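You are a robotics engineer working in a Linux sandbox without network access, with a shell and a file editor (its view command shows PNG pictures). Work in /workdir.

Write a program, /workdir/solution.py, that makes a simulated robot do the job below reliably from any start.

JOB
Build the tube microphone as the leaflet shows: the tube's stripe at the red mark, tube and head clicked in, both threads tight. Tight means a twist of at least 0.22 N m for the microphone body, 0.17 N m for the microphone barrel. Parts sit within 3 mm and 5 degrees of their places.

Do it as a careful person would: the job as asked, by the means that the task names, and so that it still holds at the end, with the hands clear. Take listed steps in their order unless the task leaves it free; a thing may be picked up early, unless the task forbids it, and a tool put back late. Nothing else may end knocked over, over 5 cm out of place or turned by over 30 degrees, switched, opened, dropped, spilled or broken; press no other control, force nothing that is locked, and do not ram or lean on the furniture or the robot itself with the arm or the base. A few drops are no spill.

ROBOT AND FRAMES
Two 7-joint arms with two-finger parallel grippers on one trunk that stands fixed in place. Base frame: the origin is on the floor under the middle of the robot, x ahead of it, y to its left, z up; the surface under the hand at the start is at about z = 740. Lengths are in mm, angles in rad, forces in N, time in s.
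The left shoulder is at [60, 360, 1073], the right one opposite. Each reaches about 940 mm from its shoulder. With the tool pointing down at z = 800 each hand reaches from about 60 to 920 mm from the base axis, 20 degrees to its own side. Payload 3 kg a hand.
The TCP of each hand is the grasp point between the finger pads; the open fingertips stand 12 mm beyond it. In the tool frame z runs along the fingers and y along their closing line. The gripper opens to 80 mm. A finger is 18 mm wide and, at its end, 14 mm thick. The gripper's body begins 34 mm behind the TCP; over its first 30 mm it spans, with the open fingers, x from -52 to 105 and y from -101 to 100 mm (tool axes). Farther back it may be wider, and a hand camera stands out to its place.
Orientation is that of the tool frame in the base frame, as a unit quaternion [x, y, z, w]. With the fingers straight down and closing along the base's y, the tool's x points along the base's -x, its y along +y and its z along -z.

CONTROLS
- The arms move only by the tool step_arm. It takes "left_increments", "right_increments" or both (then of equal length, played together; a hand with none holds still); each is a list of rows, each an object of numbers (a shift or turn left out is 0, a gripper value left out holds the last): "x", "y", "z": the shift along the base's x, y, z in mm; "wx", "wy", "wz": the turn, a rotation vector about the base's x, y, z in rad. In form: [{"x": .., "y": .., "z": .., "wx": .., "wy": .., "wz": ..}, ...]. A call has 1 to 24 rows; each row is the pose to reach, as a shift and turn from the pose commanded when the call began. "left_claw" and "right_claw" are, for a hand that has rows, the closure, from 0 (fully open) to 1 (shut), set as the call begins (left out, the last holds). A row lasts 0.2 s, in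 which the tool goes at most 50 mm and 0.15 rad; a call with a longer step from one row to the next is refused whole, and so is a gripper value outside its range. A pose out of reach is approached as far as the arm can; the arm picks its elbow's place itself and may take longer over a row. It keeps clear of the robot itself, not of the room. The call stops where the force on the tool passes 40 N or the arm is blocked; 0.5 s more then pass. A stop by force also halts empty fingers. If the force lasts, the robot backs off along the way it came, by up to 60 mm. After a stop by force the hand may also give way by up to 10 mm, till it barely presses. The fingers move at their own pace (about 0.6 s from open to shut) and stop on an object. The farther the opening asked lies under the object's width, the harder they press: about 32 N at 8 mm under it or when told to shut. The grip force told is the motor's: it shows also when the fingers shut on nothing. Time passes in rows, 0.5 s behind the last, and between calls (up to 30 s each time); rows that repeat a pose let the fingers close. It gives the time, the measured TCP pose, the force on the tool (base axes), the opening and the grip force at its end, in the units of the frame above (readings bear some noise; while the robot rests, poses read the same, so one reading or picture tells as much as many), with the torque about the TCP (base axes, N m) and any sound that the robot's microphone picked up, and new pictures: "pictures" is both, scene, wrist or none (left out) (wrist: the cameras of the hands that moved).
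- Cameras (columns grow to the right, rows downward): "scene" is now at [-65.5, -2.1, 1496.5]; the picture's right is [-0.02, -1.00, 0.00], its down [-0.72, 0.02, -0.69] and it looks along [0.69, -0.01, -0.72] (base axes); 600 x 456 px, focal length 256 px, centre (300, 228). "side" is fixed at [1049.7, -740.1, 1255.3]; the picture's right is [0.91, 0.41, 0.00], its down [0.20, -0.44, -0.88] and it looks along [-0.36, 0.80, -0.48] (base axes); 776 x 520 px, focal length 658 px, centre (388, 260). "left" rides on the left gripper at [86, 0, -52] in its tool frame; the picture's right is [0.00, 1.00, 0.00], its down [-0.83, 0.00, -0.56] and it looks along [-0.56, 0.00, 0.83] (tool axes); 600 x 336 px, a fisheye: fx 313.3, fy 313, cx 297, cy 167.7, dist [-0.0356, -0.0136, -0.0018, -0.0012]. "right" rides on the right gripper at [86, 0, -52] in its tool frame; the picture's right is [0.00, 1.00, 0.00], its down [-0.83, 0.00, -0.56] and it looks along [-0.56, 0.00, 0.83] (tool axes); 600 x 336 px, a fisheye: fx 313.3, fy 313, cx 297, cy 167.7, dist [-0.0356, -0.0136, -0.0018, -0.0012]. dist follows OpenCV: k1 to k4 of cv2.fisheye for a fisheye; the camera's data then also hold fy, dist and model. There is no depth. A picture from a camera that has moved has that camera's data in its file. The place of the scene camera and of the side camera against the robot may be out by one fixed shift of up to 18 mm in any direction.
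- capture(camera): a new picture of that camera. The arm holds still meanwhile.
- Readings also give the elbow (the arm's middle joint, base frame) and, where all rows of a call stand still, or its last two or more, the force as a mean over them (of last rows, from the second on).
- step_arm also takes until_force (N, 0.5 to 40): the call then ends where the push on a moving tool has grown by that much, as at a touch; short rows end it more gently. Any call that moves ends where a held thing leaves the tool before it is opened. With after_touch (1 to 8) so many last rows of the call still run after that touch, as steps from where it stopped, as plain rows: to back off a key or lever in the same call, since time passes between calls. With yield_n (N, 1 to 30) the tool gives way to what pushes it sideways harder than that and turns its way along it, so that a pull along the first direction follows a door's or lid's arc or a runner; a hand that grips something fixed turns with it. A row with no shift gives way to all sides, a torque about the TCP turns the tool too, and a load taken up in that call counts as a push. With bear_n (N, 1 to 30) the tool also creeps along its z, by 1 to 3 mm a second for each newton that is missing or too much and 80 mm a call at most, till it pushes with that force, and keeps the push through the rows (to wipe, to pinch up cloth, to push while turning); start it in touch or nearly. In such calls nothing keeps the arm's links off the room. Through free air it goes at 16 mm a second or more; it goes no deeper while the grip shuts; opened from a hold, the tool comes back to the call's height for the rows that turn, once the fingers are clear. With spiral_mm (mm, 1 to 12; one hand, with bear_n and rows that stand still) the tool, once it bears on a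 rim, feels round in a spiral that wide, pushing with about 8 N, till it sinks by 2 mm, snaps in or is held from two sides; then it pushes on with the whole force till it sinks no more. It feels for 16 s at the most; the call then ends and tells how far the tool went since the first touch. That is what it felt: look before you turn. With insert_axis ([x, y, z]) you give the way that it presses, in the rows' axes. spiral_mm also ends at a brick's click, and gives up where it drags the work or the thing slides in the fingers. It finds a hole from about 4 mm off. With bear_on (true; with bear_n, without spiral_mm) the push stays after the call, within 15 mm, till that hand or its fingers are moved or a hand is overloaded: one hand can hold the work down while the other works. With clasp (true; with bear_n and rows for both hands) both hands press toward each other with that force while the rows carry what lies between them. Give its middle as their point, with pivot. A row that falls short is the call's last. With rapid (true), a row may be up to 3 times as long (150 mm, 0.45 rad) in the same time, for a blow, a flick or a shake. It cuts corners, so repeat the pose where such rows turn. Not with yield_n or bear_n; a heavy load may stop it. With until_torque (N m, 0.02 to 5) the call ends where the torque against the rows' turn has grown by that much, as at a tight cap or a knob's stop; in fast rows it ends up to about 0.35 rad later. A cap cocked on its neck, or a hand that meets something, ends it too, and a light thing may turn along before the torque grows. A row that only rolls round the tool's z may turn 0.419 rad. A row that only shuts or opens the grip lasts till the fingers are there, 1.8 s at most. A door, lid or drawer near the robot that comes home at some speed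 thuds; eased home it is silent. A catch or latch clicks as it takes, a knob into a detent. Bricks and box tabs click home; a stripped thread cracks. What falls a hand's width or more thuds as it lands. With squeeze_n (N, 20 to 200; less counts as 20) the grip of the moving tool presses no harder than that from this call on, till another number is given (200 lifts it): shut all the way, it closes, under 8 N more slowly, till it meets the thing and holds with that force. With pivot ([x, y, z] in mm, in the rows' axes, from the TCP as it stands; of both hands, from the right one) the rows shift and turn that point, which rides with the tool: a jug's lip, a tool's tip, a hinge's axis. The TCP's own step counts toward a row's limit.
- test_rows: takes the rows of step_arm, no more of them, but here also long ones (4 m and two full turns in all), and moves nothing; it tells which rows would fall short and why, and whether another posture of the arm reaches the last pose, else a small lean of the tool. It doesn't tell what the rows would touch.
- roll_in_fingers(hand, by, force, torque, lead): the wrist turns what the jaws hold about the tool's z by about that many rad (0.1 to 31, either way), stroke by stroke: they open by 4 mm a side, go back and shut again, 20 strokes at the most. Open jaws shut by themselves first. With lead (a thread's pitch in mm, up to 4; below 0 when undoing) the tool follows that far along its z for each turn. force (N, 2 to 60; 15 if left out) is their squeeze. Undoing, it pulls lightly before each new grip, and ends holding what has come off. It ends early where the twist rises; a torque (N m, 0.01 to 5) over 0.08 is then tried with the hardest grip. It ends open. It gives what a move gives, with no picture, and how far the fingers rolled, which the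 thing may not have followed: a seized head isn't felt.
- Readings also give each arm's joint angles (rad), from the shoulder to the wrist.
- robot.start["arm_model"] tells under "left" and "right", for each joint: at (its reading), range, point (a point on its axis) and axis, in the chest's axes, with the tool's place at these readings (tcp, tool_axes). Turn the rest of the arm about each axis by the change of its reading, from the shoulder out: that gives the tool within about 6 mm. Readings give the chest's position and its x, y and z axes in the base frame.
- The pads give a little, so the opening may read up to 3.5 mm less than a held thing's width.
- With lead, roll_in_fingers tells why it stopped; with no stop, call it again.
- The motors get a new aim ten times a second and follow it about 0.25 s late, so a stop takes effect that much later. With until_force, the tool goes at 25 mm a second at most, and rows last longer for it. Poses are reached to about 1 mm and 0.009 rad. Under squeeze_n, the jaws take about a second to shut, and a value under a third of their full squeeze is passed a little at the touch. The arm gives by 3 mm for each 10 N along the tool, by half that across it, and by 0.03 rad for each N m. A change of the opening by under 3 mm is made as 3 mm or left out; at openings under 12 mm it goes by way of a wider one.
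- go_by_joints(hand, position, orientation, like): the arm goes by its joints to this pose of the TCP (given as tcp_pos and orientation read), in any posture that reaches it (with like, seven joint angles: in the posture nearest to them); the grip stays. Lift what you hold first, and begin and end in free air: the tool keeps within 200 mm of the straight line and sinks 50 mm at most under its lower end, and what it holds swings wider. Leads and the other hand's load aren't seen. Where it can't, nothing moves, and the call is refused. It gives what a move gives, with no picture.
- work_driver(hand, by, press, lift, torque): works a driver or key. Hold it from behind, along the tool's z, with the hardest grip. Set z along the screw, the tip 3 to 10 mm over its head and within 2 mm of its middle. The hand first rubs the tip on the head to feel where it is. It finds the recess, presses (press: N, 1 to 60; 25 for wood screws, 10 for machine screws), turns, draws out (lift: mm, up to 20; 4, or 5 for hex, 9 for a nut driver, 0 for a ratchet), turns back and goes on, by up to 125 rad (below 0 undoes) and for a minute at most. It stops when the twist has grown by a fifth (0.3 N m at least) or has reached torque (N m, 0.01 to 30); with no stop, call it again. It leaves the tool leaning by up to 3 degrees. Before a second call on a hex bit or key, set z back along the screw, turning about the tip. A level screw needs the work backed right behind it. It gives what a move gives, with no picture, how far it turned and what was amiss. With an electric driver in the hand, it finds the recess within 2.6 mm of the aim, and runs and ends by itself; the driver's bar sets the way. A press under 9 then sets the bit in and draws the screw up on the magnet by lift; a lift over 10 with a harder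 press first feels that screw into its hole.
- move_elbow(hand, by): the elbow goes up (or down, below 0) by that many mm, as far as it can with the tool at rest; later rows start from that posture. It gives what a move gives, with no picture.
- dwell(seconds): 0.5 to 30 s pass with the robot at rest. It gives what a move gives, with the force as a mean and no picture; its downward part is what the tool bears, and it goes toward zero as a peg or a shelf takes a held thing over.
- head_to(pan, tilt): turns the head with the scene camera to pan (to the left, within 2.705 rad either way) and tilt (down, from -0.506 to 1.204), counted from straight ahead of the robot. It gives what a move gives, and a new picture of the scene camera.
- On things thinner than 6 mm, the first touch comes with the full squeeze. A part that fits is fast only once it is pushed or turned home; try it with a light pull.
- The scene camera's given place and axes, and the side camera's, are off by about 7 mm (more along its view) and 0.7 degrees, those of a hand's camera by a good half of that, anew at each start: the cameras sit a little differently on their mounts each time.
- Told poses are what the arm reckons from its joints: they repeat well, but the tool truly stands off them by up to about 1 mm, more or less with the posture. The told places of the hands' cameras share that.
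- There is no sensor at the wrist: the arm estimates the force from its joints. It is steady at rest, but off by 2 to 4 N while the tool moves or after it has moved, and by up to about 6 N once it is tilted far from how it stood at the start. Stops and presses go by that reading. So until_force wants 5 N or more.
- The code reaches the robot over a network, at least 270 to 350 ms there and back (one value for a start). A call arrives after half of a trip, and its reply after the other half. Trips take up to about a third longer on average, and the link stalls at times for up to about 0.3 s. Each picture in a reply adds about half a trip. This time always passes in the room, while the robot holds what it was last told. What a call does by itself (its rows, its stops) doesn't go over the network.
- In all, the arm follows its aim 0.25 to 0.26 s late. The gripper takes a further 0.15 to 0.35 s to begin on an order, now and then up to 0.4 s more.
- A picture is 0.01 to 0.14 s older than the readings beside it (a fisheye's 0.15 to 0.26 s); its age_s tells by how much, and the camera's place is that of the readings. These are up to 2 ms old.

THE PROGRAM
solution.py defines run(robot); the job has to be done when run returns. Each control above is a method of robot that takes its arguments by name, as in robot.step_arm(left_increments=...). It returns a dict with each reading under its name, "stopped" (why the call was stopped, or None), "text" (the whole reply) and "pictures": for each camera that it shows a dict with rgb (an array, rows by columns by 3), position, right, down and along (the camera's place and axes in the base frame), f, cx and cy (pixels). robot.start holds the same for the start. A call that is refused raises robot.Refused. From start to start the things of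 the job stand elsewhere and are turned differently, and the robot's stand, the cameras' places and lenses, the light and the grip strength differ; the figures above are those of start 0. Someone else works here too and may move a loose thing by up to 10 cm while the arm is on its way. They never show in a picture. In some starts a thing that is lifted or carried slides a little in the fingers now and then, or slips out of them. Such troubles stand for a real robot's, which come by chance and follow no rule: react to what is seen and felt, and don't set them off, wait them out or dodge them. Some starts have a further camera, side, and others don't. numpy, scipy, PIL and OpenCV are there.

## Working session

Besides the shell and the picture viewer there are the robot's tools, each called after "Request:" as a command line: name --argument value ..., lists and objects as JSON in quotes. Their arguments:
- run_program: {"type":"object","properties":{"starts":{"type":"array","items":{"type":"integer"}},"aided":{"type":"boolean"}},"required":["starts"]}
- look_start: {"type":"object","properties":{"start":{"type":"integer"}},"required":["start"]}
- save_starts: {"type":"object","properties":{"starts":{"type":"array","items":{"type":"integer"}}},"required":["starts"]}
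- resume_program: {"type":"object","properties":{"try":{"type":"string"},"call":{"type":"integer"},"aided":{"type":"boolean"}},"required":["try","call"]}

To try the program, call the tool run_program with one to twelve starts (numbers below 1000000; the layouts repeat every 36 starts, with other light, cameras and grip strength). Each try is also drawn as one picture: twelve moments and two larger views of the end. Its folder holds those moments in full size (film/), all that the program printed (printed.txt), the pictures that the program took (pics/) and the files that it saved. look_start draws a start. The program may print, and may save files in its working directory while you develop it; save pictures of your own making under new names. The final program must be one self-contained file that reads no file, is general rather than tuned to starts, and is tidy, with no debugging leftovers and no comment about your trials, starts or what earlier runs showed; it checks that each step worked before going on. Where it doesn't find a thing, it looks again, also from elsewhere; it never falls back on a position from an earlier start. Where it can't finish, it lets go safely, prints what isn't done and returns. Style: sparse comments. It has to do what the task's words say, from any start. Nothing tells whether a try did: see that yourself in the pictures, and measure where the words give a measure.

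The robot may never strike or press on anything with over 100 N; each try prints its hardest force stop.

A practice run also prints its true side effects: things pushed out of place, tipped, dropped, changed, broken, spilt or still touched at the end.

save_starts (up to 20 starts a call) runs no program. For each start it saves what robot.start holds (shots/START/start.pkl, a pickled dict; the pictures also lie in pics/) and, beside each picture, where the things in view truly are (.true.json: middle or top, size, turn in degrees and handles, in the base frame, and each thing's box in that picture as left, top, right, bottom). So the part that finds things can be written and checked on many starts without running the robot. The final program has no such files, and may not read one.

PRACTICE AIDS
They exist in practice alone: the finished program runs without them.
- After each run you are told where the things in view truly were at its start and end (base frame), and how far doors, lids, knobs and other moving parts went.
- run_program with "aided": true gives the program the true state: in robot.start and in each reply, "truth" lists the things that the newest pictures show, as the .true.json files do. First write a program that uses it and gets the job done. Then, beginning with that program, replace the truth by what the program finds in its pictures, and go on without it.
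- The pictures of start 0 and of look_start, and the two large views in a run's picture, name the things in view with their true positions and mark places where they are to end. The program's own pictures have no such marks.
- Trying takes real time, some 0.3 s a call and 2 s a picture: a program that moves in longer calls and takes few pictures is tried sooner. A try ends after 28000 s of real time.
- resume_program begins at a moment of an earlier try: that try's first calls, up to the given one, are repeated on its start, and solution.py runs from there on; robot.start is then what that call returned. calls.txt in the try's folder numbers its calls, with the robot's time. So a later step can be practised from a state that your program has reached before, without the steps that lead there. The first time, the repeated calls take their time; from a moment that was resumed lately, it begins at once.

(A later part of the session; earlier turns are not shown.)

```bash
cd /workdir/dev; cat e_find.py f_arm.py
```

```text
# ---------------------------------------------------------------- finding things by their colours

# Middle and spread of brightness, redness and blueness, as logarithms against the lit mat.
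COLOURS = {
    "mat": ((-0.2, 0.0, 0.02), (0.6, 0.07, 0.08)),
    "black": ((-0.7, 0.22, 0.06), (0.45, 0.08, 0.09)),
    "steel": ((-0.1, 0.2, 0.14), (0.75, 0.11, 0.12)),
    "white": ((0.35, 0.24, 0.2), (0.45, 0.09, 0.13)),
    "brass": ((-0.2, 0.33, -0.25), (0.6, 0.14, 0.2)),
    "brown": ((-0.5, 0.47, -0.02), (0.5, 0.15, 0.1)),
    "red": ((-0.4, 1.0, -0.02), (0.7, 0.33, 0.2)),
    "wood": ((0.1, 0.38, -0.07), (0.45, 0.09, 0.09)),
}
TONES = np.array([[1 / 3, 1, 0.073], [1 / 3, -1, -0.927], [1 / 3, 0, 1.073]], np.float32)
CELL = 4.0


def mat_colour(views):
    logs = np.concatenate([view.logs.reshape(-1, 3) for view in views])
    green = logs @ (-1, 2, -1)
    return np.median(logs[green > np.percentile(green, 70)], axis=0)


def likeness(view, colour):
    middle, spread = np.array(COLOURS[colour], np.float32)
    misfit = ((((view.logs - view.cast) @ TONES - middle) / spread) ** 2).sum(-1)
    return 1 / (1 + (misfit / 2.2) ** 2)


def light_at(view, place):
    """The mat's colour in the light around this place."""
    tones = (sample(view.logs, view.project(circle(45, TABLE, 2)[0] + (*place[:2], 0))) - view.cast) @ TONES
    green = np.linalg.norm(tones[:, 1:], axis=1) < 0.12
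    return view.cast + (min(np.median(tones[green, 0]) + 0.2, 0) if green.sum() > 10 else 0)


def uncovered(view, things):
    """A picture that is 1 where neither the things nor the hand are seen."""
    mask = view.within(np.indices(view.size).T).astype(np.float32).copy()
    for T, shape in [*things, *view.blockers]:
        for solid in shape.solids:
            points = put(inv(view.T) @ T, solid.outline(put(inv(T), view.eye), 6)[0])
            points = points[points[:, 2] > 5]
            if len(points) > 2:
                cv2.fillConvexPoly(mask, cv2.convexHull(view.pixels(points).round().astype(np.int32)), 0)
    return mask


def stencil(name, rest):
    """Points by colour on the top of a resting thing, and on the mat around it."""
    step = EXTENT[name] / 22
    span = np.arange(-26, 27) * step
    ys = span[span < -20] if name == "leaflet" else span  # the leaflet hides what is behind it
    grid = np.stack(np.meshgrid(span, ys, np.arange(rest[2, 3] + EXTENT[name], 0, -step / 2), indexing="ij"), -1)
    distances = np.array([solid.distance(put(inv(rest), grid)) for solid in SHAPES[name].solids])
    inside = distances.min(0) < step / 4
    covered = inside.any(2).astype(np.uint8)
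    i, j = np.nonzero(covered)
    k = inside.argmax(2)[i, j]
    colours = np.array([getattr(solid, "colour", "") for solid in SHAPES[name].solids])[distances[:, i, j, k].argmin(0)]
    marks = {colour: grid[i, j, k][colours == colour] for colour in sorted(set(colours) - {""})}
    away = cv2.distanceTransform(1 - covered, cv2.DIST_L2, 5) * step
    marks["mat"] = grid[:, :, -1][abs(away - 6 - step) <= step / 2]
    random = np.random.default_rng(0)
    return {colour: random.permutation(points)[:40] for colour, points in marks.items()}


class Search:
    """Looks for one thing in some views, leaving out what the others cover."""

    def __init__(self, name, views, others):
        self.name, self.views, self.others = name, views, others
        self.masks, self.pictures = [uncovered(view, others) for view in views], {}

    def presence(self, colour, points):
        if colour not in self.pictures:
            self.pictures[colour] = [np.dstack([likeness(view, colour) * mask, mask])
                                     for view, mask in zip(self.views, self.masks)]
        total = sum(sample(picture, view.project(points)) for view, picture in zip(self.views, self.pictures[colour]))
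        return (total[..., 0] + (0.12 if colour == "mat" else 0.01)) / (total[..., 1] + 0.2)

    def match(self, T):
        """How well the colours agree with the thing resting at this pose."""
        base = shift(*T[:2, 3], TABLE)
        marks = {colour: put(base, points) for colour, points in stencil(self.name, inv(base) @ T).items()}
        if len(self.views) == 1:
            marks = {colour: points[seen(points + 2 * Z, self.views[0].eye, [(T, SHAPES[self.name])])]
                     for colour, points in marks.items()}
        shares = [self.presence(colour, points).mean() for colour, points in marks.items() if len(points)]
        return np.prod(shares) ** (1 / len(shares))

    def guesses(self, rest, low, high):
        margin = int(1.25 * EXTENT[self.name] / CELL) + 1
        xs, ys = (np.arange(a - margin * CELL, b + margin * CELL, CELL) for a, b in zip(low, high))
        ground = np.stack(np.meshgrid(xs, ys, [TABLE], indexing="ij"), -1)[:, :, 0]
        nx, ny, storey = len(xs) - 2 * margin, len(ys) - 2 * margin, max(6, EXTENT[self.name] / 14)
        headings = np.linspace(0, 2 * np.pi, 1 if self.name in ROUND and abs(rest[2, 2]) > 0.99 else 48, endpoint=False)
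        marks, scores = stencil(self.name, rest), np.ones((len(headings), nx, ny), np.float32)
        for colour, points in marks.items():
            levels = np.round(points[:, 2] / storey)
            layers = {level: self.presence(colour, ground + level * storey * Z) for level in set(levels)}
            for score, heading in zip(scores, headings):
                cells = np.round(put(spin(Z, heading), points)[:, :2] / CELL).astype(int).clip(-margin, margin) + margin
                score *= sum(layers[level][i:i + nx, j:j + ny] for (i, j), level in zip(cells, levels)) / len(points)
        for _ in range(4):
            k, i, j = np.unravel_index(scores.argmax(), scores.shape)
            place = shift(xs[i + margin], ys[j + margin], TABLE)
            yield scores[k, i, j] ** (1 / len(marks)), place @ spin(Z, headings[k]) @ rest
            scores[abs(wrap(headings - headings[k])) < 0.7, max(i - 7, 0):i + 8, max(j - 7, 0):j + 8] = 0

    def pivot(self, T):
        return pose(put(T, MIDDLE.get(self.name, 0) * Z), turn(Z * bearing(T[:, 2])))

    def settle(self, T):
        """The pose near T that fits the edges, and its quality."""
        rise, tilt = (0.01, 1e-4) if abs(T[2, 2]) > 0.99 else (0.7, 0.25 if self.name == "head" else 0.01)
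        T, share = fit(SHAPES[self.name], T, self.views, (4, 4, rise, 1e-4, tilt, 0.15), self.pivot(T), self.others)
        match = self.match(T) * (self.name != "head" or T[2, 2] < 0.5)  # else its stem would be in the table
        return T, np.sqrt(match * share * (share if len(self.views) == 1 else match))  # close up, edges tell more

    def best(self, low=(280, -680), high=(1020, 680)):
        guesses = sorted((guess for rest in RESTS[self.name] for guess in self.guesses(rest, low, high)),
                         key=lambda guess: -guess[0])
        results = [self.settle(T) for score, T in guesses[:6] if score > 0.75 * guesses[0][0]]
        for count in (12, 2):
            T = max(results, key=lambda result: result[1])[0]
            swings = np.linspace(0, 2 * np.pi, count if abs(T[2, 2]) < 0.99 else 1, endpoint=False)
            results += [self.settle(self.pivot(T) @ spin(Z, swing) @ inv(self.pivot(T)) @ T) for swing in swings]
        return max(results, key=lambda result: result[1])


# ---------------------------------------------------------------- the cameras' mounts

def pads(opening):
    corners = np.array([(9, 2, 9), (9, 9.4, 9.1), (9, 9.5, -5.2), (-9, 8.9, -5.7), (-9, 0.5, -5.7), (-9, 0.5, 0.8)])
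    corners[:, 1] += opening / 2
    return Group(Drawing([corners, corners * (1, -1, 1)]))


def rough_mount(views):
    """The shift of a hand's camera that lays the outline of the dark finger pads on the pictures."""
    points, tangents = pads(views[0].opening).outline(None, 1.5)
    shifts = np.stack(np.meshgrid(*[np.arange(-12, 12.1, 0.75)] * 3), -1).reshape(-1, 1, 3)
    ahead, along = (views[0].pixels(put(inv(CAMERA), p)) for p in (points, points + 0.1 * tangents))
    inward = unit(along - ahead) @ [[0, 1], [-1, 0]] * np.sign(points[:, 1:2])
    uv = views[0].pixels(put(inv(CAMERA), points) - shifts)
    grey = np.mean([view.logs.mean(-1) for view in views], axis=0)
    steps = sample(grey, uv - 2 * inward) - sample(grey, uv + 2 * inward)
    return pose(shifts[np.clip(steps, -0.3, 0.6).mean(1).argmax(), 0])


def find_mount(views, things=()):
    """Sets the mount of a hand's camera from its open pads, and from upright things given as (pose, shape)."""
    bare = [View(view.picture, rough_mount(views) if not things else view.mount) for view in views[:2]]
    sightings = [[pads(view.opening), view.tool, [0.01] * 3 + [1e-4] * 3, [same]] for view, same in zip(views, bare)]
    sightings += [[shape, T, (5, 5, 0.01, 1e-4, 1e-4, 0.1), views] for T, shape in things]
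    mount = calibrate(sightings, (5, 4, 3, 2, 2))
    for view in views:
        view.mount = mount
    return mount

# ---------------------------------------------------------------- the arms

LINKS = np.array([(0, 0, 0), (0, 0, 0), (0, 0, 316), (82.5, 0, 0), (-82.5, 0, 384), (0, 0, 0), (-88, 0, 107)])
CAMERA = pose((86.3, 0, -51.3), turn(Y * -0.597) @ turn(Z * np.pi / 2))
DOWN = spin(Y, np.pi)
STRETCH = 0.55  # the elbow is straight a little under this angle

# Balls (link, x, y, z, radius) that cover the right arm with room to spare; the left one is its mirror image.
ARM_BALLS = np.array([
    (2, 0, 0, -150, 80), (2, 30, 0, -50, 85), (3, 0, 35, 0, 78), (3, 0, -35, 0, 78), (3, -82, 0, 85, 78),
    (4, 0, 0, -230, 74), (4, 0, 45, -170, 68), (4, 0, 80, -115, 55), (4, 0, 80, -60, 58), (4, 0, 75, 0, 68),
    (5, 0, 0, 0, 64), (5, -44, 0, 0, 60), (5, -88, 0, -45, 56), (5, -88, 0, 0, 56), (5, -88, 0, 45, 55),
    (6, 0, 0, -28, 54), (6, 0, 62, -26, 40), (6, 0, -62, -26, 40)])


def lattice(xs, ys, zs, radius):
    return np.array([(x, y, z, radius) for x in xs for y in ys for z in zs], float)


PALM_BALLS = np.vstack([
    lattice((-20, 0, 20), np.linspace(-94, 94, 11), (-42,), 9),
    lattice((-14, 14), np.linspace(-86, 86, 7), (-64, -88), 19),
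    lattice((-47,), (-13, 13), (-41, -67), 6),
    lattice((80, 96), (-9, 9), (-52, -72), 10), lattice((55,), (0,), (-80,), 12)])
OUTER_BALLS = np.vstack([lattice((0,), np.linspace(-80, 80, 5), (-66,), 32), [(88, 0, -64, 24), (-32, 0, -56, 22)]])
FINGER = np.vstack([lattice((-6, 6), (3, 11), (9, -3), 3), lattice((-4, 4), (14,), (-15,), 7),
                    lattice((-4, 4), (19,), (-27,), 8)])


def hand_balls(opening):
    finger = FINGER + (0, opening / 2, 0, 0)
    return np.vstack([PALM_BALLS, finger, finger * (1, -1, 1, 1)])


def hand_solid(opening):
    half = opening / 2
    fingers = [Box((-11, 11), sorted((s * (half - 1), s * (half + thick))), zs)
               for s in (-1, 1) for thick, zs in ((16, (-12, 14)), (28, (-36, -10)))]
    return Group(Box((-30, 30), (-102, 102), (-100, -34)), *fingers)


class Arm:
    """Kinematics, for many postures at once."""

    def __init__(self, name, start):
        model = start["arm_model"][name]
        self.name, self.side = name, 1 if name == "left" else -1
        self.shoulder = np.add(start["chest position"], model["point"][0])
        self.low, self.high = np.array(model["range"]).T
        self.low[3], self.middle = STRETCH, (self.low[6] + self.high[6]) / 2
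        self.axes = np.array([-self.side * Z, Y] * 3 + [-self.side * Z])

    def frames(self, Q):
        """The frames of the seven links and of the tool."""
        Q = np.reshape(Q, (-1, 7))
        steps = np.tile(np.eye(4), (len(Q), 8, 1, 1))
        steps[:, :7, :3, :3] = turn((Q[..., None] * self.axes).reshape(-1, 3)).reshape(-1, 7, 3, 3)
        steps[:, :, :3, 3] = np.vstack([self.shoulder, LINKS[1:], 100 * Z])
        for k in range(1, 8):
            steps[:, k] = steps[:, k - 1] @ steps[:, k]
        return steps

    def tool(self, q):
        return self.frames(q)[0, 7]

    def solve(self, goals, Q, rounds):
        """Moves the postures to the goals by least joint motion, as the robot does. Also tells which got there."""
        Q = np.array(Q, float).reshape(-1, 7)
        goals = np.broadcast_to(goals, (len(Q), 4, 4))
        todo = np.arange(len(Q))
        for _ in range(rounds + 1):
            F = self.frames(Q[todo])
            tip = F[:, 7, :3, 3]
            error = np.c_[(goals[todo, :3, 3] - tip) / 300, rotvec(goals[todo, :3, :3] @ F[:, 7, :3, :3].mT)]
            off = np.linalg.norm(error, axis=1) > 1e-3
            todo, F, tip, error = todo[off], F[off], tip[off], error[off]
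            if not len(todo):
                break
            axes = np.einsum("nkij,kj->nki", F[:, :7, :3, :3], self.axes)
            JT = np.concatenate([np.cross(axes, tip[:, None] - F[:, :7, :3, 3]) / 300, axes], 2)
            step = (JT @ np.linalg.solve(JT.mT @ JT + 3e-4 * np.eye(6), error[..., None]))[..., 0]
            Q[todo] += step / np.maximum(1, abs(step).max(1, keepdims=True) / 0.5)
            Q[:, :6] = np.clip(Q[:, :6], self.low[:6], self.high[:6])
        reached = np.ones(len(Q), bool)
        reached[todo] = False
        return Q, reached

    def postures(self, goals):
        """Postures with the elbow up, out and in that reach the goals, and the goal that each reaches."""
        swings = np.array([0.0, 0.6, 1.1, 1.5, -0.5, -0.9])
        offset = goals[:, :3, 3] - 207 * goals[:, :3, 2] - self.shoulder
        near = np.flatnonzero(np.linalg.norm(offset, axis=1) < 810)
        index, swing = np.repeat(near, len(swings)), np.tile(swings, len(near))
        if not len(index):
            return np.zeros((0, 7)), index
        Q = np.tile([0, 0.4, 0, 2.0, 0, 0.9, 0], (len(index), 1))
        Q[:, 0] = -self.side * bearing(offset[index].T) - 0.75 * swing
        Q[:, 1:6] += np.c_[0.6 * swing ** 2, swing, 0 * swing, -swing, 0.3 * swing ** 2]
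        twist = self.frames(Q)[:, 7, :3, :3].mT @ goals[index, :3, :3]
        Q[:, 6] = -self.side * np.arctan2(twist[:, 1, 0] - twist[:, 0, 1], twist[:, 0, 0] + twist[:, 1, 1])
        Q, reached = self.solve(goals[index], Q, 20)
        Q[:, 6] = self.middle + wrap(Q[:, 6] - self.middle)
        return Q[reached], index[reached]

    def ease(self, Q):
        return np.minimum(Q - self.low, self.high - Q).min(-1)

    def balls(self, Q, in_hand):
        """Centres and radii of the arm's balls, followed by the ones given in the tool frame."""
        F = self.frames(Q)
        link = F[:, ARM_BALLS[:, 0].astype(int)]
        local = ARM_BALLS[:, 1:4] * (1, -self.side, 1)
        arm = np.einsum("nkij,kj->nki", link[..., :3, :3], local) + link[..., :3, 3]
        hand = in_hand[:, :3] @ F[:, 7, :3, :3].mT + F[:, 7, None, :3, 3]
        return np.concatenate([arm, hand], 1), np.r_[ARM_BALLS[:, 4], in_hand[:, 3]]
```

```bash
cd /workdir/dev; cat g_rig.py h_scout.py
```

```text
# ---------------------------------------------------------------- planning and moving

TRUNK = Box((-300, 150), (-460, 460), (0, 1150))
SELF = (ARM_BALLS[:, 0] == 4) & (ARM_BALLS[:, 3] < -50)


class Rig:
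    """The robot with what it knows of the table."""

    def __init__(self, robot):
        self.robot, self.reading = robot, dict(robot.start)
        self.arms = {hand: Arm(hand, robot.start) for hand in HANDS}
        self.mounts = {hand: np.eye(4) for hand in HANDS}
        self.bias = {hand: np.zeros(3) for hand in HANDS}
        self.at = {hand: self.told(hand) for hand in HANDS}
        self.casts = dict.fromkeys(HANDS)
        self.things, self.fences = {}, []
        self.held = {}  # hand: (part, its pose in the tool frame)
        self.widths, self.snapped = {}, False

    def call(self, control, **arguments):
        try:
            reply = getattr(self.robot, control)(**arguments)
        except self.robot.Refused as refusal:
            raise Trouble(f"{control} was refused: {refusal}") from None
        self.reading.update(reply)
        sounds = re.findall("snap|pop", " ".join(re.findall("heard:.*", reply["text"])))
        self.snapped = sounds[-1] == "snap" if sounds else self.snapped
        return reply

    def told(self, hand):
        axes = Rotation.from_quat(self.reading[f"{hand}_orientation"]).as_matrix()
        return pose(self.reading[f"{hand}_tcp_pos"] + self.bias[hand], axes)

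    def joints(self, hand):
        return np.array(self.reading[f"{hand}_joint angles"])

    def opening(self, hand):
        return self.reading[f"{hand}_grip_width"]

    def look(self, hand):
        view = View(self.call("capture", camera=hand)["pictures"][hand], self.mounts[hand])
        self.at[hand] = view.tool = view.told @ inv(CAMERA)
        self.bias[hand] = view.tool[:3, 3] - self.reading[f"{hand}_tcp_pos"]
        view.hand, view.opening, view.cast = hand, self.opening(hand), self.casts[hand]
        view.blockers = [(view.tool, hand_solid(view.opening))]
        return view

    def clearance(self, hand, Q, opening, load=None, floor=TABLE, skip=(), partner=None):
        """Least distance of the arm, the hand and its load from everything else, for each posture."""
        in_hand = hand_balls(opening)
        n, palm, fingers = np.cumsum([len(ARM_BALLS), len(PALM_BALLS), 2 * len(FINGER)])
        if load:
            name, grip = load
            in_hand = np.vstack([in_hand, np.c_[put(grip, BULK[name][:, :3]), BULK[name][:, 3]]])
        centres, radii = self.arms[hand].balls(Q, in_hand)
        radii[n:palm] += 2
        room = centres[..., 2] - radii - floor
        room[:, palm:] += 1
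        room[:, fingers:] += 10

        other, things = OTHER[hand], dict(self.things)
        if other in self.held and other not in skip:
            things[self.held[other][0]] = self.at[other] @ self.held[other][1]
        for name, T in things.items():
            if name not in skip:
                near = np.linalg.norm(centres - T[:3, 3], axis=-1) - radii < EXTENT[name] + 30
                found = SHAPES[name].distance(put(inv(T), centres[near])) - SLACK.get(name, 0)
                room[near] = np.minimum(room[near], found - np.broadcast_to(radii, near.shape)[near])
        for box in self.fences:
            room = np.minimum(room, box.distance(centres) - radii)

        if other not in skip:
            others, sizes = self.arms[other].balls(self.joints(other) if partner is None else partner, OUTER_BALLS)
            for centre, size in zip(others[0], sizes):
                if (abs(centre - centres[:, :n]).max(-1) < 330).any():
                    room = np.minimum(room, np.linalg.norm(centres - centre, axis=-1) - radii - size)
        room[:, 9:] = np.minimum(room[:, 9:], TRUNK.distance(centres[:, 9:]) - radii[9:])
        for k in np.flatnonzero(SELF):
            own = np.linalg.norm(centres[:, n:] - centres[:, k, None], axis=-1) - radii[n:] - radii[k]
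            room[:, n:] = np.minimum(room[:, n:], own)
        return room.min(1)

    def plan(self, hand, paths, opening, load=None, from_here=False, **options):
        """Rates straight-line paths of the tool, and gives the best posture to begin each in."""
        arm, paths = self.arms[hand], np.array(paths)
        first, index = arm.postures(paths[:, 0])
        if from_here:
            first, index = np.tile(self.joints(hand), (len(paths), 1)), np.arange(len(paths))
        Q, ease, room = first, np.full(len(first), 0.4), np.full(len(first), 20.0)
        for k in range(paths.shape[1]):
            if len(Q):
                Q, reached = arm.solve(paths[index, k], Q, 8)
                ease = np.minimum(ease, arm.ease(Q))
                keep = reached & (ease > 0.06)
                if keep.any():
                    room[keep] = np.minimum(room[keep], self.clearance(hand, Q[keep], opening, load, **options))
                keep &= room > 0
                first, index, Q, ease, room = (a[keep] for a in (first, index, Q, ease, room))
        merit = (np.sqrt(ease / 0.4) + np.sqrt(room / 20) - 0.1 * abs(first[:, 4])
                 - 0.03 * abs(first - self.joints(hand)).max(1))
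        scores, postures = np.full(len(paths), -np.inf), np.zeros((len(paths), 7))
        order = np.argsort(merit)
        scores[index[order]], postures[index[order]] = merit[order], first[order]
        return scores, postures

    def lifts(self, hand, q, room):
        """Postures higher and higher over q, that keep off things and off the end of the arm's reach."""
        arm, chain = self.arms[hand], [q]
        ways = np.vstack([(0, 0, 50), circle(20, 45, 15)[0], circle(45, 35, 35)[0]])
        while len(chain) < 10 and arm.tool(chain[-1])[2, 3] < 1130:
            Q, reached = arm.solve(np.array([moved(arm.tool(chain[-1]), way) for way in ways]), [chain[-1]] * len(ways), 10)
            least = np.min([room(Q + share * (chain[-1] - Q)) for share in (0, 0.25, 0.5, 0.75)], axis=0)
            good = reached & (arm.ease(Q) > 0.03) & (least > min(room(chain[-1])[0] - 2, 3))
            if not good.any():
                break
            chain.append(Q[np.argmax(np.where(good, np.minimum(room(Q), 22) + 0.2 * ways[:, 2], -np.inf))])
        return chain

    def route(self, hand, goal):
        """Postures that lead to the goal clear of everything, as low as may be."""
        arm = self.arms[hand]
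        room = lambda Q: self.clearance(hand, Q, self.opening(hand), self.held.get(hand), TABLE + 30)
        free = lambda a, b: room(line(a, b, 0.03)).min() > min(room([a, b]).min() - 2, 15)
        ups, downs = (self.lifts(hand, end, room) for end in (self.joints(hand), goal))
        pairs = sorted(np.ndindex(len(ups), len(downs)), key=lambda pair: sum(pair) + max(pair))
        stops = next((ups[:i + 1] + downs[j::-1] for i, j in pairs
                      if room([ups[i], downs[j]]).min() > 8 and free(ups[i], downs[j])), None)
        random = np.random.default_rng(0)
        for _ in range(200 if stops is None else 0):
            via = np.clip((ups[-1] + downs[-1]) / 2 + random.normal(0, 0.5, 7), arm.low + 0.1, arm.high - 0.1)
            if room(via)[0] > 20 and free(ups[-1], via) and free(via, downs[-1]):
                stops = [*ups, via, *downs[::-1]]
                break
        if stops is None:
            raise Trouble(f"there is no clear way for the {hand} arm")
        for k in range(len(stops) - 2, 0, -1):
            if between(*np.diff([arm.tool(q)[:3, 3] for q in stops[k - 1:k + 2]], axis=0) + 1e-6) < 0.1 and free(*stops[k - 1:k + 2:2]):
                del stops[k]
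        return stops[1:]

    def swing(self, hand, goal):
        """Moves the joints evenly to a posture."""
        hops = int(np.ceil((abs(goal - self.joints(hand)) / ([0.9] * 6 + [2.5]) - 0.01).max()))
        for q in np.linspace(self.joints(hand), goal, hops + 1)[1:]:
            T = self.arms[hand].tool(q)
            reply = self.call("go_by_joints", hand=hand, position=T[:3, 3].tolist(), like=q.tolist(),
                              orientation=Rotation.from_matrix(T[:3, :3]).as_quat().tolist())
            self.at[hand] = self.told(hand)
            self.check_grip(hand, reply)
            if reply["stopped"]:
                raise Trouble(reply["stopped"])

    def check_grip(self, hand, reply):
        if hand in self.held and (self.opening(hand) < self.widths[hand] - 4 or "left the tool" in str(reply["stopped"])):
            raise Trouble(f"the {self.held.pop(hand)[0]} has slipped out of the fingers")

    def travel(self, hand, goal):
        for stop in self.route(hand, goal):
            self.swing(hand, stop)

    def go(self, hand, paths, costs=0.0, **options):
        """Travels to the beginning of the best of these paths, and tells which it is."""
        scores, postures = self.plan(hand, paths, self.opening(hand), self.held.get(hand), **options)
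        best = np.argmax(scores - costs)
        if scores[best] == -np.inf:
            raise Trouble(f"the {hand} arm can't get there")
        self.travel(hand, postures[best])
        return best

    def step(self, hand, goal, speed=120, rest=0, **options):
        """One straight move of the tool."""
        here = self.at[hand]
        way = np.r_[goal[:3, 3] - here[:3, 3], rotvec(goal[:3, :3] @ here[:3, :3].T)]
        count = max(np.linalg.norm(way[:3]) / (0.2 * speed), np.linalg.norm(way[3:]) / 0.12, 1)
        count = min(int(np.ceil(count)), 24 - rest)
        rows = [dict(zip(("x", "y", "z", "wx", "wy", "wz"), (way * min(1, (k + 1) / count)).tolist()))
                for k in range(count + rest)]
        reply = self.call("step_arm", **{f"{hand}_increments": rows}, **options)
        self.at[hand] = self.told(hand) if reply["stopped"] or "bear_n" in options else goal
        self.check_grip(hand, reply)
        return reply

    def glide(self, hand, goal, speed=120):
        """Moves the tool in a straight line through free air."""
        for _ in range(3):
            stopped = self.step(hand, goal, speed)["stopped"]
            if stopped:
                raise Trouble(stopped)
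            if gap(self.told(hand), goal) < 3:
                return
            self.at[hand] = self.told(hand)
        raise Trouble(f"the {hand} arm fell short")

    def jaws(self, hand, opening):
        if abs(self.opening(hand) - opening) > 1:
            self.step(hand, self.at[hand], rest=2, **{f"{hand}_claw": float(np.clip(1 - opening / 80, 0, 1))})

    def park(self, hand):
        side = self.arms[hand].side
        spot = shift(400, 520 * side, 1130)
        if gap(self.at[hand], spot) > 20:
            self.go(hand, [[spot @ spin(Z, side * yaw) @ DOWN] for yaw in (0.4, -1.2, -2.4)])


# ---------------------------------------------------------------- keeping track of the things

STATIONS = (((430, 340), (430, 40), (730, 40), (730, 340)), ((580, 480), (380, 190), (590, 190), (800, 190)))
YAWS = np.linspace(0, 2 * np.pi, 24, endpoint=False)
LOOSE = ("ring", "barrel", "body", "tube", "head", "washer")
RACKED = shift(-62, 0, 2)
STANDING = (4, 4, 0.1, 0.003, 0.003, 0.02)


def grasp(height, yaw=0.0, lean=0.0):
    """A tool pose in a part's frame. It leans about the closing line; -pi/2 puts the camera by the lower end."""
    return spin(Z, yaw) @ shift(z=height) @ DOWN @ spin(Y, lean)


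def backed(T, *distances):
    return [T @ shift(z=-distance) for distance in distances]


def aim(eye, target, right):
    """The tool pose that puts the hand's camera at the eye, looking at the target."""
    z = unit(np.subtract(target, eye))
    x = unit(right - z * (right @ z))
    return pose(eye, np.c_[x, np.cross(z, x), z]) @ inv(CAMERA)


def rolled_like(T, model):
    """The pose turned about its own z to lie nearest to the model."""
    twist = T[:3, :3].T @ model[:3, :3]
    return T @ spin(Z, np.arctan2(twist[1, 0] - twist[0, 1], twist[0, 0] + twist[1, 1]))


class Scout(Rig):
    def known(self, *but):
        return [(T, SHAPES[name]) for name, T in self.things.items() if name not in but]

    def room(self, points, *but):
        """Distance of the points from the nearest thing."""
        return np.min([shape.distance(put(inv(T), points)) for T, shape in self.known(*but)], axis=0)

    def note(self, name, T, quality, doubt):
        if quality > doubt:
            self.things[name] = T
        return quality > doubt

    def empty_hands(self):
        return [hand for hand in HANDS if hand not in self.held]

    def overview(self, stations):
        """Pictures of the whole table from both hands, taken high above it."""
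        views = []
        for hand in self.empty_hands():
            self.park(OTHER[hand])
            for x, y in stations:
                eye = np.array([x, y * self.arms[hand].side, 1160.0])
                near = x < 600
                self.go(hand, [[aim(eye, (x + 90 if near else x - 10, 0.94 * eye[1], TABLE), Y if near else -Y)]])
                views.append(self.look(hand))
            if self.casts[hand] is None:
                own = views[-len(stations):]
                self.casts[hand], self.mounts[hand] = mat_colour(own), find_mount(own)
                for view in own:
                    view.cast = self.casts[hand]
        return views

    def find(self, names):
        """Finds these things anew, from more places if need be. Gives the pictures."""
        views, last = [], {name: self.things[name] for name in names if name in self.things and name != "shield"}
        for stations, doubt in zip(STATIONS, (0.3, 0.2)):
            views += self.overview(stations)
            self.things = {name: T for name, T in self.things.items() if name not in names}
            for name in last:
                self.note(name, *Search(name, views, self.known()).settle(last[name]), 0.4)
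            for name in names:
                if name == "shield" and "rack" in self.things:
                    self.note(name, *fit(SHAPES[name], self.things["rack"] @ RACKED, views, STANDING), 0.35)
                if name not in self.things:
                    self.note(name, *Search(name, views, self.known()).best(), doubt)
            if all(name in self.things for name in names):
                break
        return views

    def study_tube(self):
        """From afar its glass hardly shows, nor so which way it lies."""
        if "tube" in self.things:
            self.spot("tube", self.peer(put(self.things["tube"], 15 * Z), distance=110))

    def survey(self):
        for hand in HANDS:
            self.jaws(hand, 80)
            self.glide(hand, moved(self.at[hand], max(1110 - self.at[hand][2, 3], 0) * Z))
        views = self.find(("leaflet", "rack", "shield", "foot", *LOOSE))
        for name in ("leaflet", "rack", "foot"):
            if name not in self.things:
                raise Trouble(f"the {name} isn't to be seen")
        upright = [(T, SHAPES[name]) for name, T in self.things.items()
                   if name in ("foot", "rack", "ring", "body", "washer") and T[2, 2] > 0.99]
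        for hand in HANDS:
            self.mounts[hand] = find_mount([view for view in views if view.hand == hand], upright)
        self.fence_off(Search("foot", views, self.known()))
        self.study_tube()

    def fence_off(self, search):
        """Keeps the arms out of what lies beyond the sides of the mat."""
        for side in (-1, 1):
            ys = side * np.arange(380, 800, 10)
            ground = np.stack(np.meshgrid(np.arange(450, 900, 15), ys, [TABLE], indexing="ij"), -1)[:, :, 0]
            beyond = ys[np.median(search.presence("mat", ground), axis=0) < 0.2]
            if len(beyond):
                self.fences.append(Box((200, 1300), sorted((beyond[0] + 10 * side, 1500 * side)), (0, 1010)))

    def peer(self, point, distance=90):
        """A close picture of a point, from the hand that gets there best."""
        slants = [(yaw, lean) for yaw in YAWS[::2] for lean in (0, -0.3, 0.3, -0.6)]
        paths = [backed(shift(*point) @ grasp(0, *slant), distance) for slant in slants]
        costs = np.abs(slants)[:, 1]
        hand = max(self.empty_hands(), key=lambda hand: (self.plan(hand, paths, 80, skip=(OTHER[hand],))[0] - costs).max())
        self.park(OTHER[hand])
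        self.go(hand, paths, costs)
        return self.look(hand)

    def spot(self, name, view):
        """Looks for a part on the table near its last place. Tells whether it is there."""
        last = self.things[name]
        view.cast = light_at(view, last[:3, 3])
        search = Search(name, [view], self.known(name))
        T, quality = search.settle(last)
        for radius, doubt in ((40, 0.45), (130, 0.3)):
            if quality < doubt:
                other = search.best(last[:2, 3] - radius, last[:2, 3] + radius)
                T, quality = other if other[1] > quality + 0.1 else (T, quality)
        return self.note(name, T, quality, 0.25)
```

```bash
cd /workdir/dev; cat i_hands.py j_site.py
```

```text
# ---------------------------------------------------------------- taking and passing parts

# Height of the grasp point on a part, and the width there: from its top end, and from its side.
END_GRIP = {"foot": (14, 10), "washer": (13, 43), "body": (20, 52), "tube": (38, 27), "ring": (13, 39),
            "barrel": (76, 52), "head": (1, 50), "shield": (212, 10)}
SIDE_GRIP = {"tube": (8, 33), "barrel": (26, 52), "head": (-32, 23), "shield": (108, 12)}
SPARE_GRIPS = {"tube": ((8, 33), (28, 27), (40, 27)), "barrel": ((20, 52), (50, 52), (72, 52)),
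               "body": ((8, 52), (20, 52), (42, 40))}
THREADS = ("body", "barrel")
PLAY = 16
ROLLS = np.array([spin(Z, yaw) for yaw in YAWS])
Grasp = namedtuple("Grasp", "pose width cost")
Choice = namedtuple("Choice", "hand grasp opening posture")


def end_grasps(name, leans=(0,)):
    height, width = END_GRIP[name]
    base, yaws = STUD if name == "foot" else np.eye(4), YAWS[6::12] if name == "shield" else YAWS
    return [Grasp(base @ grasp(height + min(8 * abs(lean), 3) * (height < 15), yaw, lean), width,
                  1.5 * abs(lean) + (name == "foot") * abs(np.cos(yaw)))  # the foot droops unless pinched lengthwise
            for yaw in yaws for lean in {*leans, *np.negative(leans)}]


def side_grasps(name):
    height, width = SIDE_GRIP[name]
    yaws, backs = (YAWS[::12], (6, 9)) if name == "shield" else (YAWS, (0, 5))
    return [Grasp(grasp(height, yaw, -np.pi / 2 - lean) @ shift(z=-back), width, abs(lean) + back / 10)
            for yaw in yaws for lean in (0, -0.15, 0.15, 0.3, 0.5) for back in backs]


def any_grasps(name, T):
    """Grasps that will do to bring a part to a better place, or to turn it over."""
    leans, tilt = np.arange(-7, 8) / 8, between(T[:3, 2], Z)
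    over = lambda height, yaws, rolls, width: [
        Grasp(inv(T) @ shift(*put(T, height * Z)) @ grasp(0, yaw, lean) @ spin(X, roll), width, abs(lean))
        for yaw in yaws for lean in leans[1::2] for roll in rolls]
    if name == "head":
        return over(0, YAWS, (-0.25, 0, 0.25), 50)
    if name not in SPARE_GRIPS:
        return end_grasps(name, leans[1::2])
    grasps = [Grasp(grasp(height, yaw, flip * tilt + lean) @ shift(z=-3), width, abs(lean))
              for height, width in SPARE_GRIPS[name] for yaw in YAWS for lean in leans
              for flip in ((1,) if abs(T[2, 2]) > 0.9 else (-1, 1))]
    if name == "tube":
        grasps += over(22, bearing(T[:, 2]) + np.array([-0.5, 0.5]) * np.pi, (0,), 71)
    return grasps


def from_above(tool):
    return tool[2, 2] < -0.6 and abs(tool[2, 1]) < 0.55


def laid_down(name, G, width):
    """The most usual way in which a part held at G can be put on the table, and its rank. None if there is none."""
    balls = hand_balls(min(width + PLAY, 80))
    for rank, rest in enumerate(RESTS[name]):
        rests = rest @ (ROLLS if name in ROUND else ROLLS[::12])
        tools = rests @ G
        free = (tools[:, 2, :3] @ balls[:, :3].T + tools[:, 2, 3:] - balls[:, 3]).min(1) > 0
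        if free.any():
            return rests[free][tools[free, 2, 2].argmin()], rank
    return None, None


class Hands(Scout):
    makeshift = False  # whether the held part has to be set down and taken anew

    def choose(self, name, grasps, hands=HANDS, play=PLAY):
        """The hand that can best take a part, with its best grasp, or None."""
        T, options = self.things[name], []
        for width in {g.width for g in grasps}:
            closed, opening = hand_balls(width + 4), min(width + play, 80)
            fit_for = [g for g in grasps if g.width == width and from_above(T @ g.pose)
                       and (SHAPES[name].distance(put(g.pose, closed[:, :3])) > closed[:, 3]).all()]
            for hand in hands if fit_for else ():
                paths = [[*backed(T @ g.pose, 80, 40, 15, 0), moved(T @ g.pose, 25 * Z)] for g in fit_for]
                scores, postures = self.plan(hand, paths, opening, skip=(OTHER[hand], name))
                options += [(score - g.cost - 2 * abs((T @ g.pose)[2, 1]), Choice(hand, g, opening, q))
                            for score, g, q in zip(scores, fit_for, postures) if score > -np.inf]
        return max(options, key=lambda option: option[0])[1] if options else None

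    def best_grasp(self, name, users):
        """A grasp that gets the part by its top end into one of these hands, at once or by passing it."""
        if self.things[name][2, 2] > 0.9:
            upright = self.choose(name, end_grasps(name), users)
            return upright or name not in THREADS and self.choose(name, end_grasps(name, (0.15, 0.3, 0.45)), users)
        return name in SIDE_GRIP and self.choose(name, side_grasps(name), [OTHER[hand] for hand in users])

    def spare_grasp(self, name, below=np.inf):
        T, grasps = self.things[name], []
        for g in any_grasps(name, T) if name in ROUND else side_grasps(name):
            rest, rank = laid_down(name, g.pose, g.width) if from_above(T @ g.pose) else (None, None)
            if rest is not None and rank < below:
                grasps.append(g._replace(cost=g.cost + 1 + (rest @ g.pose)[2, 2] + 4 * rank))
        return self.choose(name, grasps) or self.choose(name, grasps, play=8)

    def sight(self, hand, name):
        """Looks at a thing close up. Tells whether it is there."""
        view, T = self.look(hand), self.things[name]
        if name == "foot":
            T = shift(*T[:2, 3], TABLE) @ spin(Z, bearing(T[:, 0]))
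            freedom = (4, 4, 0.1, 1e-4, 1e-4, 0.12)
            return self.note(name, *fit(SHAPES[name], T, [view], freedom, T @ STUD, self.known(name)), 0.4)
        if T[2, 2] > 0.9 and (name == "shield" or T[2, 3] > TABLE + 10):
            return self.note(name, *fit(SHAPES[name], T, [view], STANDING, others=self.known(name, "rack")), 0.3)
        return self.spot(name, view)

    def close_in(self, hand, name, G, width, T):
        """Feels its way to the grasp G on a part at T, and shuts the fingers. Draws back if that fails."""
        opening = self.opening(hand)
        self.glide(hand, T @ G @ shift(z=-25))
        self.step(hand, T @ G, 25, until_force=12)
        if gap(self.at[hand], T @ G) < 4:
            self.jaws(hand, max(width - (4 if name == "ring" else 12), 0))
        if not width - min(8, width / 2) < self.opening(hand) < width + 3:
            self.jaws(hand, opening)
            self.glide(hand, T @ G @ shift(z=-80))
            raise Trouble(f"the fingers didn't get hold of the {name}")
        self.held[hand], self.widths[hand] = (name, inv(G)), self.opening(hand)

    def pick(self, name, choice):
        """Grips a part, unless a close look shows that the grasp won't do."""
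        hand, G, planned = choice.hand, choice.grasp.pose, self.things[name]
        self.park(OTHER[hand])
        self.jaws(hand, choice.opening)
        self.travel(hand, choice.posture)
        for distance in (80, 40):
            if not self.sight(hand, name):
                raise Trouble(f"the {name} isn't where it was")
            T = rolled_like(self.things[name], planned) if name in ROUND else self.things[name]
            path = backed(T @ G, distance, 40, 15, 0)
            if (gap(T, planned) > 15 or between(T[:3, 2], planned[:3, 2]) > 0.3
                    or self.plan(hand, [path], choice.opening, from_here=True, skip=(name,))[0][0] == -np.inf):
                return False
            self.glide(hand, path[0])
            self.glide(hand, path[1])
            planned = T
        self.close_in(hand, name, G, choice.grasp.width, T)
        del self.things[name]
        return True

    def check_load(self, hand, view=None):
        """Finds how the part now sits in the fingers. A tilt is hard to see from here, so it has to be plain."""
        name, grip = self.held[hand]
        view = view or self.look(hand)
        (T, share), (tilted, more) = (fit(SHAPES[name], view.tool @ grip, [view], freedom, view.tool) for freedom in
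                                      ((1.5, 0.2, 1.5, 1e-4, 1e-4, 1e-4), (4, 0.2, 4, 1e-4, 0.12, 1e-4)))
        self.held[hand] = name, inv(view.tool) @ (tilted if more > share + 0.12 else T)

    def open_up(self, hand):
        name, grip = self.held.pop(hand)
        self.things[name] = self.at[hand] @ grip
        self.jaws(hand, min(self.widths[hand] + PLAY, 80))

    def let_go(self, hand, back=60):
        if hand in self.held:
            self.open_up(hand)
        self.glide(hand, self.at[hand] @ shift(z=-back))

    def free_spots(self):
        """Places on the mat, the roomiest and nearest to the middle first."""
        spots = lattice(range(440, 821, 30), range(-330, 331, 30), (TABLE + 20,), 0)[:, :3]
        room = np.minimum(self.room(spots), self.room(spots + 80 * Z))
        merit = np.minimum(room, 130) - 0.15 * np.linalg.norm(spots[:, :2] - (600, 0), axis=1)
        return [shift(*spots[k, :2], TABLE) for k in np.argsort(-merit) if room[k] > 55]

    def put_down(self, hand, users=None):
        """Sets the held part down, where it can be taken well for these hands."""
        self.check_load(hand)
        name, grip = self.held[hand]
        rest, rank = laid_down(name, inv(grip) @ shift(z=-2), self.widths[hand])
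        for spot in self.free_spots()[:40] if rest is not None else ():
            places = spot @ ROLLS @ rest
            paths = [[moved(T, 50 * Z), *backed(T, 0, 60)] for T in places @ inv(grip)]
            scores, postures = self.plan(hand, paths, self.widths[hand] + PLAY, (name, grip), floor=TABLE - 2, skip=(OTHER[hand],))
            for k in np.argsort(-scores)[:min(4, (scores > -np.inf).sum())]:
                self.things[name] = places[k]
                handy = not users or self.best_grasp(name, users) or rank and self.spare_grasp(name, rank)
                del self.things[name]
                if handy:
                    self.park(OTHER[hand])
                    self.travel(hand, postures[k])
                    self.glide(hand, moved(paths[k][1], 12 * Z))
                    self.step(hand, moved(paths[k][1], -3 * Z), 15, until_force=6)
                    self.let_go(hand)
                    self.things[name] = places[k]
                    return
        raise Trouble(f"there is no room to set the {name} down")

    def meet(self, holder, own, theirs, opening):
        """Slants the held part between the hands, and brings the other one before the grasp `theirs`."""
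        other = OTHER[holder]
        name, grip = self.held[holder]
        grip = rolled_like(grip, inv(own))
        self.held[holder] = name, grip
        side = self.arms[holder if own[2, 2] < -0.7 else other].side
        sites = np.array([shift(x, y, z) @ spin(Z, yaw + side * np.pi / 2) @ spin(Y, np.pi / 4) @ shift(z=-END_GRIP[name][0])
                          for x in range(450, 751, 60) for y in range(-200, 201, 100) for z in (860, 900, 950, 1000)
                          for yaw in (-0.5, 0, 0.5)])
        sweep = circle(110, END_GRIP[name][0] + 55, 20)[0]
        sites = sites[[self.room(put(T, sweep)).min() > 40 for T in sites]]
        holding, first = self.plan(holder, [backed(T @ inv(grip), 0, 50, 100) for T in sites], 60, (name, grip), skip=(other,))
        coming, _ = self.plan(other, [backed(T @ theirs, 80, 40, 0) for T in sites], opening, skip=(holder,))
        merit = holding + coming - sites[:, 2, 3] / 150
        for k in np.argsort(-merit)[:min(12, (merit > -np.inf).sum())]:
            if self.plan(other, [backed(sites[k] @ theirs, 80, 40, 0)], opening, partner=first[k], skip=(name,))[0][0] > -np.inf:
                self.park(other)
                self.travel(holder, first[k])
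                self.jaws(other, opening)
                self.check_load(holder)
                self.go(other, [backed(self.at[holder] @ self.held[holder][1] @ theirs, 80, 40, 0)], skip=(name,))
                return
        raise Trouble(f"there is no room for both hands at the {name}")

    def watch(self, holder):
        """The other hand's picture of the held part, and the part's pose in it."""
        name, grip = self.held[holder]
        view = self.look(OTHER[holder])
        view.blockers.append((self.at[holder], hand_solid(self.opening(holder))))
        T, share = fit(SHAPES[name], self.at[holder] @ grip, [view], (2, 2, 2, 1e-4, 0.03, 1e-4), self.at[holder])
        return view, T

    def face(self, holder):
        """Brings the other hand before the free end of the held part. Gives its grasp and width there."""
        name, grip = self.held[holder]
        end = grasp(END_GRIP[name][0], np.pi if name in ROUND else np.pi / 2), END_GRIP[name][1]
        side = grasp(SIDE_GRIP[name][0], 0, -np.pi / 2), SIDE_GRIP[name][1]
        own, theirs = (end, side) if grip[2, 2] < -0.7 else (side, end)
        self.meet(holder, own[0], theirs[0], theirs[1] + PLAY)
        return theirs

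    def hand_over(self, giver):
        """Passes a part that is held from its side to the other hand's grip on its top end, or the other way."""
        taker, name = OTHER[giver], self.held[giver][0]
        G, width = self.face(giver)
        for _ in range(2):
            _, T = self.watch(giver)
            self.glide(taker, T @ G @ shift(z=-50))
        self.close_in(taker, name, G, width, T)
        del self.held[giver]
        self.jaws(giver, 80)
        self.glide(giver, self.at[giver] @ shift(z=-80))

    def take(self, name, users):
        """Gets a part by its top end into one of these hands, and tells which."""
        for _ in range(10):
            hand = next(iter(self.held), None)
            if hand and self.makeshift:
                self.put_down(hand, users)
            elif hand and self.held[hand][1][2, 2] > -0.7:
                self.hand_over(hand)
            elif hand:
                return hand
            elif name not in self.things:
                raise Trouble(f"the {name} isn't to be seen")
            else:
                best = self.best_grasp(name, users)
                choice, self.makeshift = best or self.spare_grasp(name), not best
                if not choice:
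                    break
                if self.pick(name, choice):
                    self.glide(choice.hand, moved(self.at[choice.hand], 25 * Z), 60)
        raise Trouble(f"no hand can take the {name}")

    def empty(self):
        """Sets down what is held."""
        for hand, (name, grip) in list(self.held.items()):
            if laid_down(name, inv(grip) @ shift(z=-2), self.widths[hand])[0] is None and name in SIDE_GRIP:
                self.hand_over(hand)
            self.put_down(next(iter(self.held)))


# ---------------------------------------------------------------- choosing where to build

# What each part sits on, where, and how far above that it enters.
SEATS = {"washer": ("foot", STUD, 25), "body": ("foot", STUD @ shift(z=14), 11), "tube": ("body", shift(z=48), 14),
         "ring": ("tube", shift(z=16), 42), "barrel": ("body", shift(z=26), 80), "head": ("barrel", shift(z=140.4), 10),
         "shield": ("foot", SLOT @ shift(z=-18), 18)}
SOLE = lattice(np.linspace(-85, 85, 9), np.linspace(-55, 55, 6), (0,), 0)[:, :3]


class Planner(Hands):
    def seat(self, name):
        base, offset, _ = SEATS[name]
        return self.things[base] @ offset

    def users(self, name, least=0.5):
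        """The hands that reach the seat of this part, turned any way that the job may need."""
        def rate(hand, base, yaws, heights):
            paths = [[self.things["foot"] @ base @ grasp(height, yaw) for height in heights] for yaw in yaws]
            return self.plan(hand, paths, 80, skip=(OTHER[hand], "foot", name, *LOOSE))[0]

        if name == "shield":
            return [hand for hand in HANDS if rate(hand, SLOT, YAWS[6::12], (260, 195)).max() > least + 0.5]
        return [hand for hand in HANDS if rate(hand, STUD, YAWS[::2], (245, 120, 15)).min() > least]

    def beyond(self, hand, points):
        return np.clip(np.hypot(*(points - self.arms[hand].shoulder).T[:2]) - 740, 0, 60)

    def detours(self, foot):
        """How many parts would have to be moved before they can be used, with the foot at this pose."""
        kept, self.things = self.things, {**self.things, "foot": foot}
        users = self.users("body", 1)
        if users and self.best_grasp("shield", self.users("shield", 1)):
            count = 0
            for name in SEATS:
                count += name in LOOSE and name in kept and not self.best_grasp(name, users)
                self.things[name] = self.seat(name)
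        else:  # of no use, but nearer is a step on the way
            count = 10 + min(self.beyond(hand, (foot @ STUD)[:3, 3]) for hand in HANDS) / 20
        self.things = kept
        return count

    def foot_sites(self):
        """Free poses for the foot, the likeliest first."""
        here = self.things["foot"]
        sites = np.array([shift(x, y, TABLE) @ spin(Z, yaw)
                          for x in range(400, 801, 20) for y in range(-300, 301, 20) for yaw in YAWS[::2]])
        room = self.room((SOLE + 10 * Z) @ sites[:, :3, :3].mT + sites[:, None, :3, 3], "foot").min(1)
        sites, room = sites[room > 20], room[room > 20]
        studs, slots = (sites @ STUD)[:, :3, 3], (sites @ SLOT)[:, :3, 3]
        merit = (np.minimum(room, 40) + 0.6 * np.minimum(self.room(studs, "foot"), 150)
                 - sum(self.beyond(hand, studs) for hand in HANDS)
                 - self.beyond("left" if self.things["rack"][1, 3] > 0 else "right", slots))
        apart = lambda T: np.linalg.norm(sites[:, :3, 3] - T[:3, 3], axis=1) + 40 * (1 - sites[:, :3, 0] @ T[:3, 0])
        site = here
        for thrift in (0.1, 0.25, 0.6) * 12:
            merit[apart(site) < 30] = -np.inf
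            site = sites[np.argmax(merit - thrift * apart(here))]
            yield site

    def foot_way(self, site):
        """The foot's poses on a clear way to a site, in two legs. Empty if there is none.

        It is too heavy to be lifted over things by its stud.
        """
        start, end = self.things["foot"] @ STUD, site @ STUD
        bends = np.random.default_rng(0).normal(0, (60, 60, 0.7), (60, 3)) * np.linspace(0, 1, 60)[:, None] ** 0.5
        for x, y, angle in bends:
            via = moved(blend(start, end, 0.5) @ spin(Z, angle), (x, y, 0))
            way = [blend(A, B, share) @ inv(STUD) for A, B in ((start, via), (via, end)) for share in np.linspace(0, 1, 6)]
            room = self.room(np.array([put(T, SOLE + 8 * Z) for T in way]), "foot").min(1)
            if room.min() > min(room[0] - 1, 12):
                return way
        return []

    def foot_grasp(self, way):
        grasps, options = end_grasps("foot", (0, 0.25, 0.5)), []
        paths = [backed(way[0] @ g.pose, 80, 0) + [moved(T @ g.pose, 5 * Z) for T in way[1::2]] for g in grasps]
        for hand in HANDS:
            scores, postures = self.plan(hand, paths, 10 + PLAY, skip=(OTHER[hand], "foot"))
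            options += [(score - g.cost, Choice(hand, g, 10 + PLAY, q))
                        for score, g, q in zip(scores, grasps, postures) if score > -np.inf]
        return max(options, key=lambda option: option[0])[1] if options else None

    def foot_move(self):
        """A better site for the foot with the grasp to bring it there, or None."""
        needed = sum(name in self.things and not self.best_grasp(name, HANDS) for name in LOOSE)
        least, move = self.detours(self.things["foot"]), None
        for site in self.foot_sites() if least > needed else ():
            way = self.foot_way(site)
            cost = self.detours(site) + 0.1 + gap(site, way[0]) / 2000 if way else np.inf
            choice = cost < least and self.foot_grasp(way)
            if choice:
                least, move = cost, (site, choice)
            if least < needed + 0.4:
                break
        return move

    def carry_foot(self, hand, site):
        G = inv(self.held[hand][1])
        self.things["foot"] = self.at[hand] @ inv(G)
        try:
            way = self.foot_way(site)
            for T in way[:1] + way[5::6]:
                stopped = self.step(hand, moved(T @ G, 12 * Z), 60)["stopped"]  # the arm sags by most of this
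                if stopped:
                    raise Trouble(stopped)
        finally:
            if hand in self.held:
                self.step(hand, moved(self.at[hand], (TABLE + G[2, 3] - 4 - self.at[hand][2, 3]) * Z), 20, until_force=15)
                self.let_go(hand, 80)
        if not self.sight(hand, "foot"):
            raise Trouble("the foot isn't where it was set down")

    def place_foot(self):
        """Brings the foot to where the hands can build on it."""
        for _ in range(4):
            move = self.foot_move()
            if not move:
                return
            site, choice = move
            if self.pick("foot", choice):
                self.carry_foot(choice.hand, site)
```

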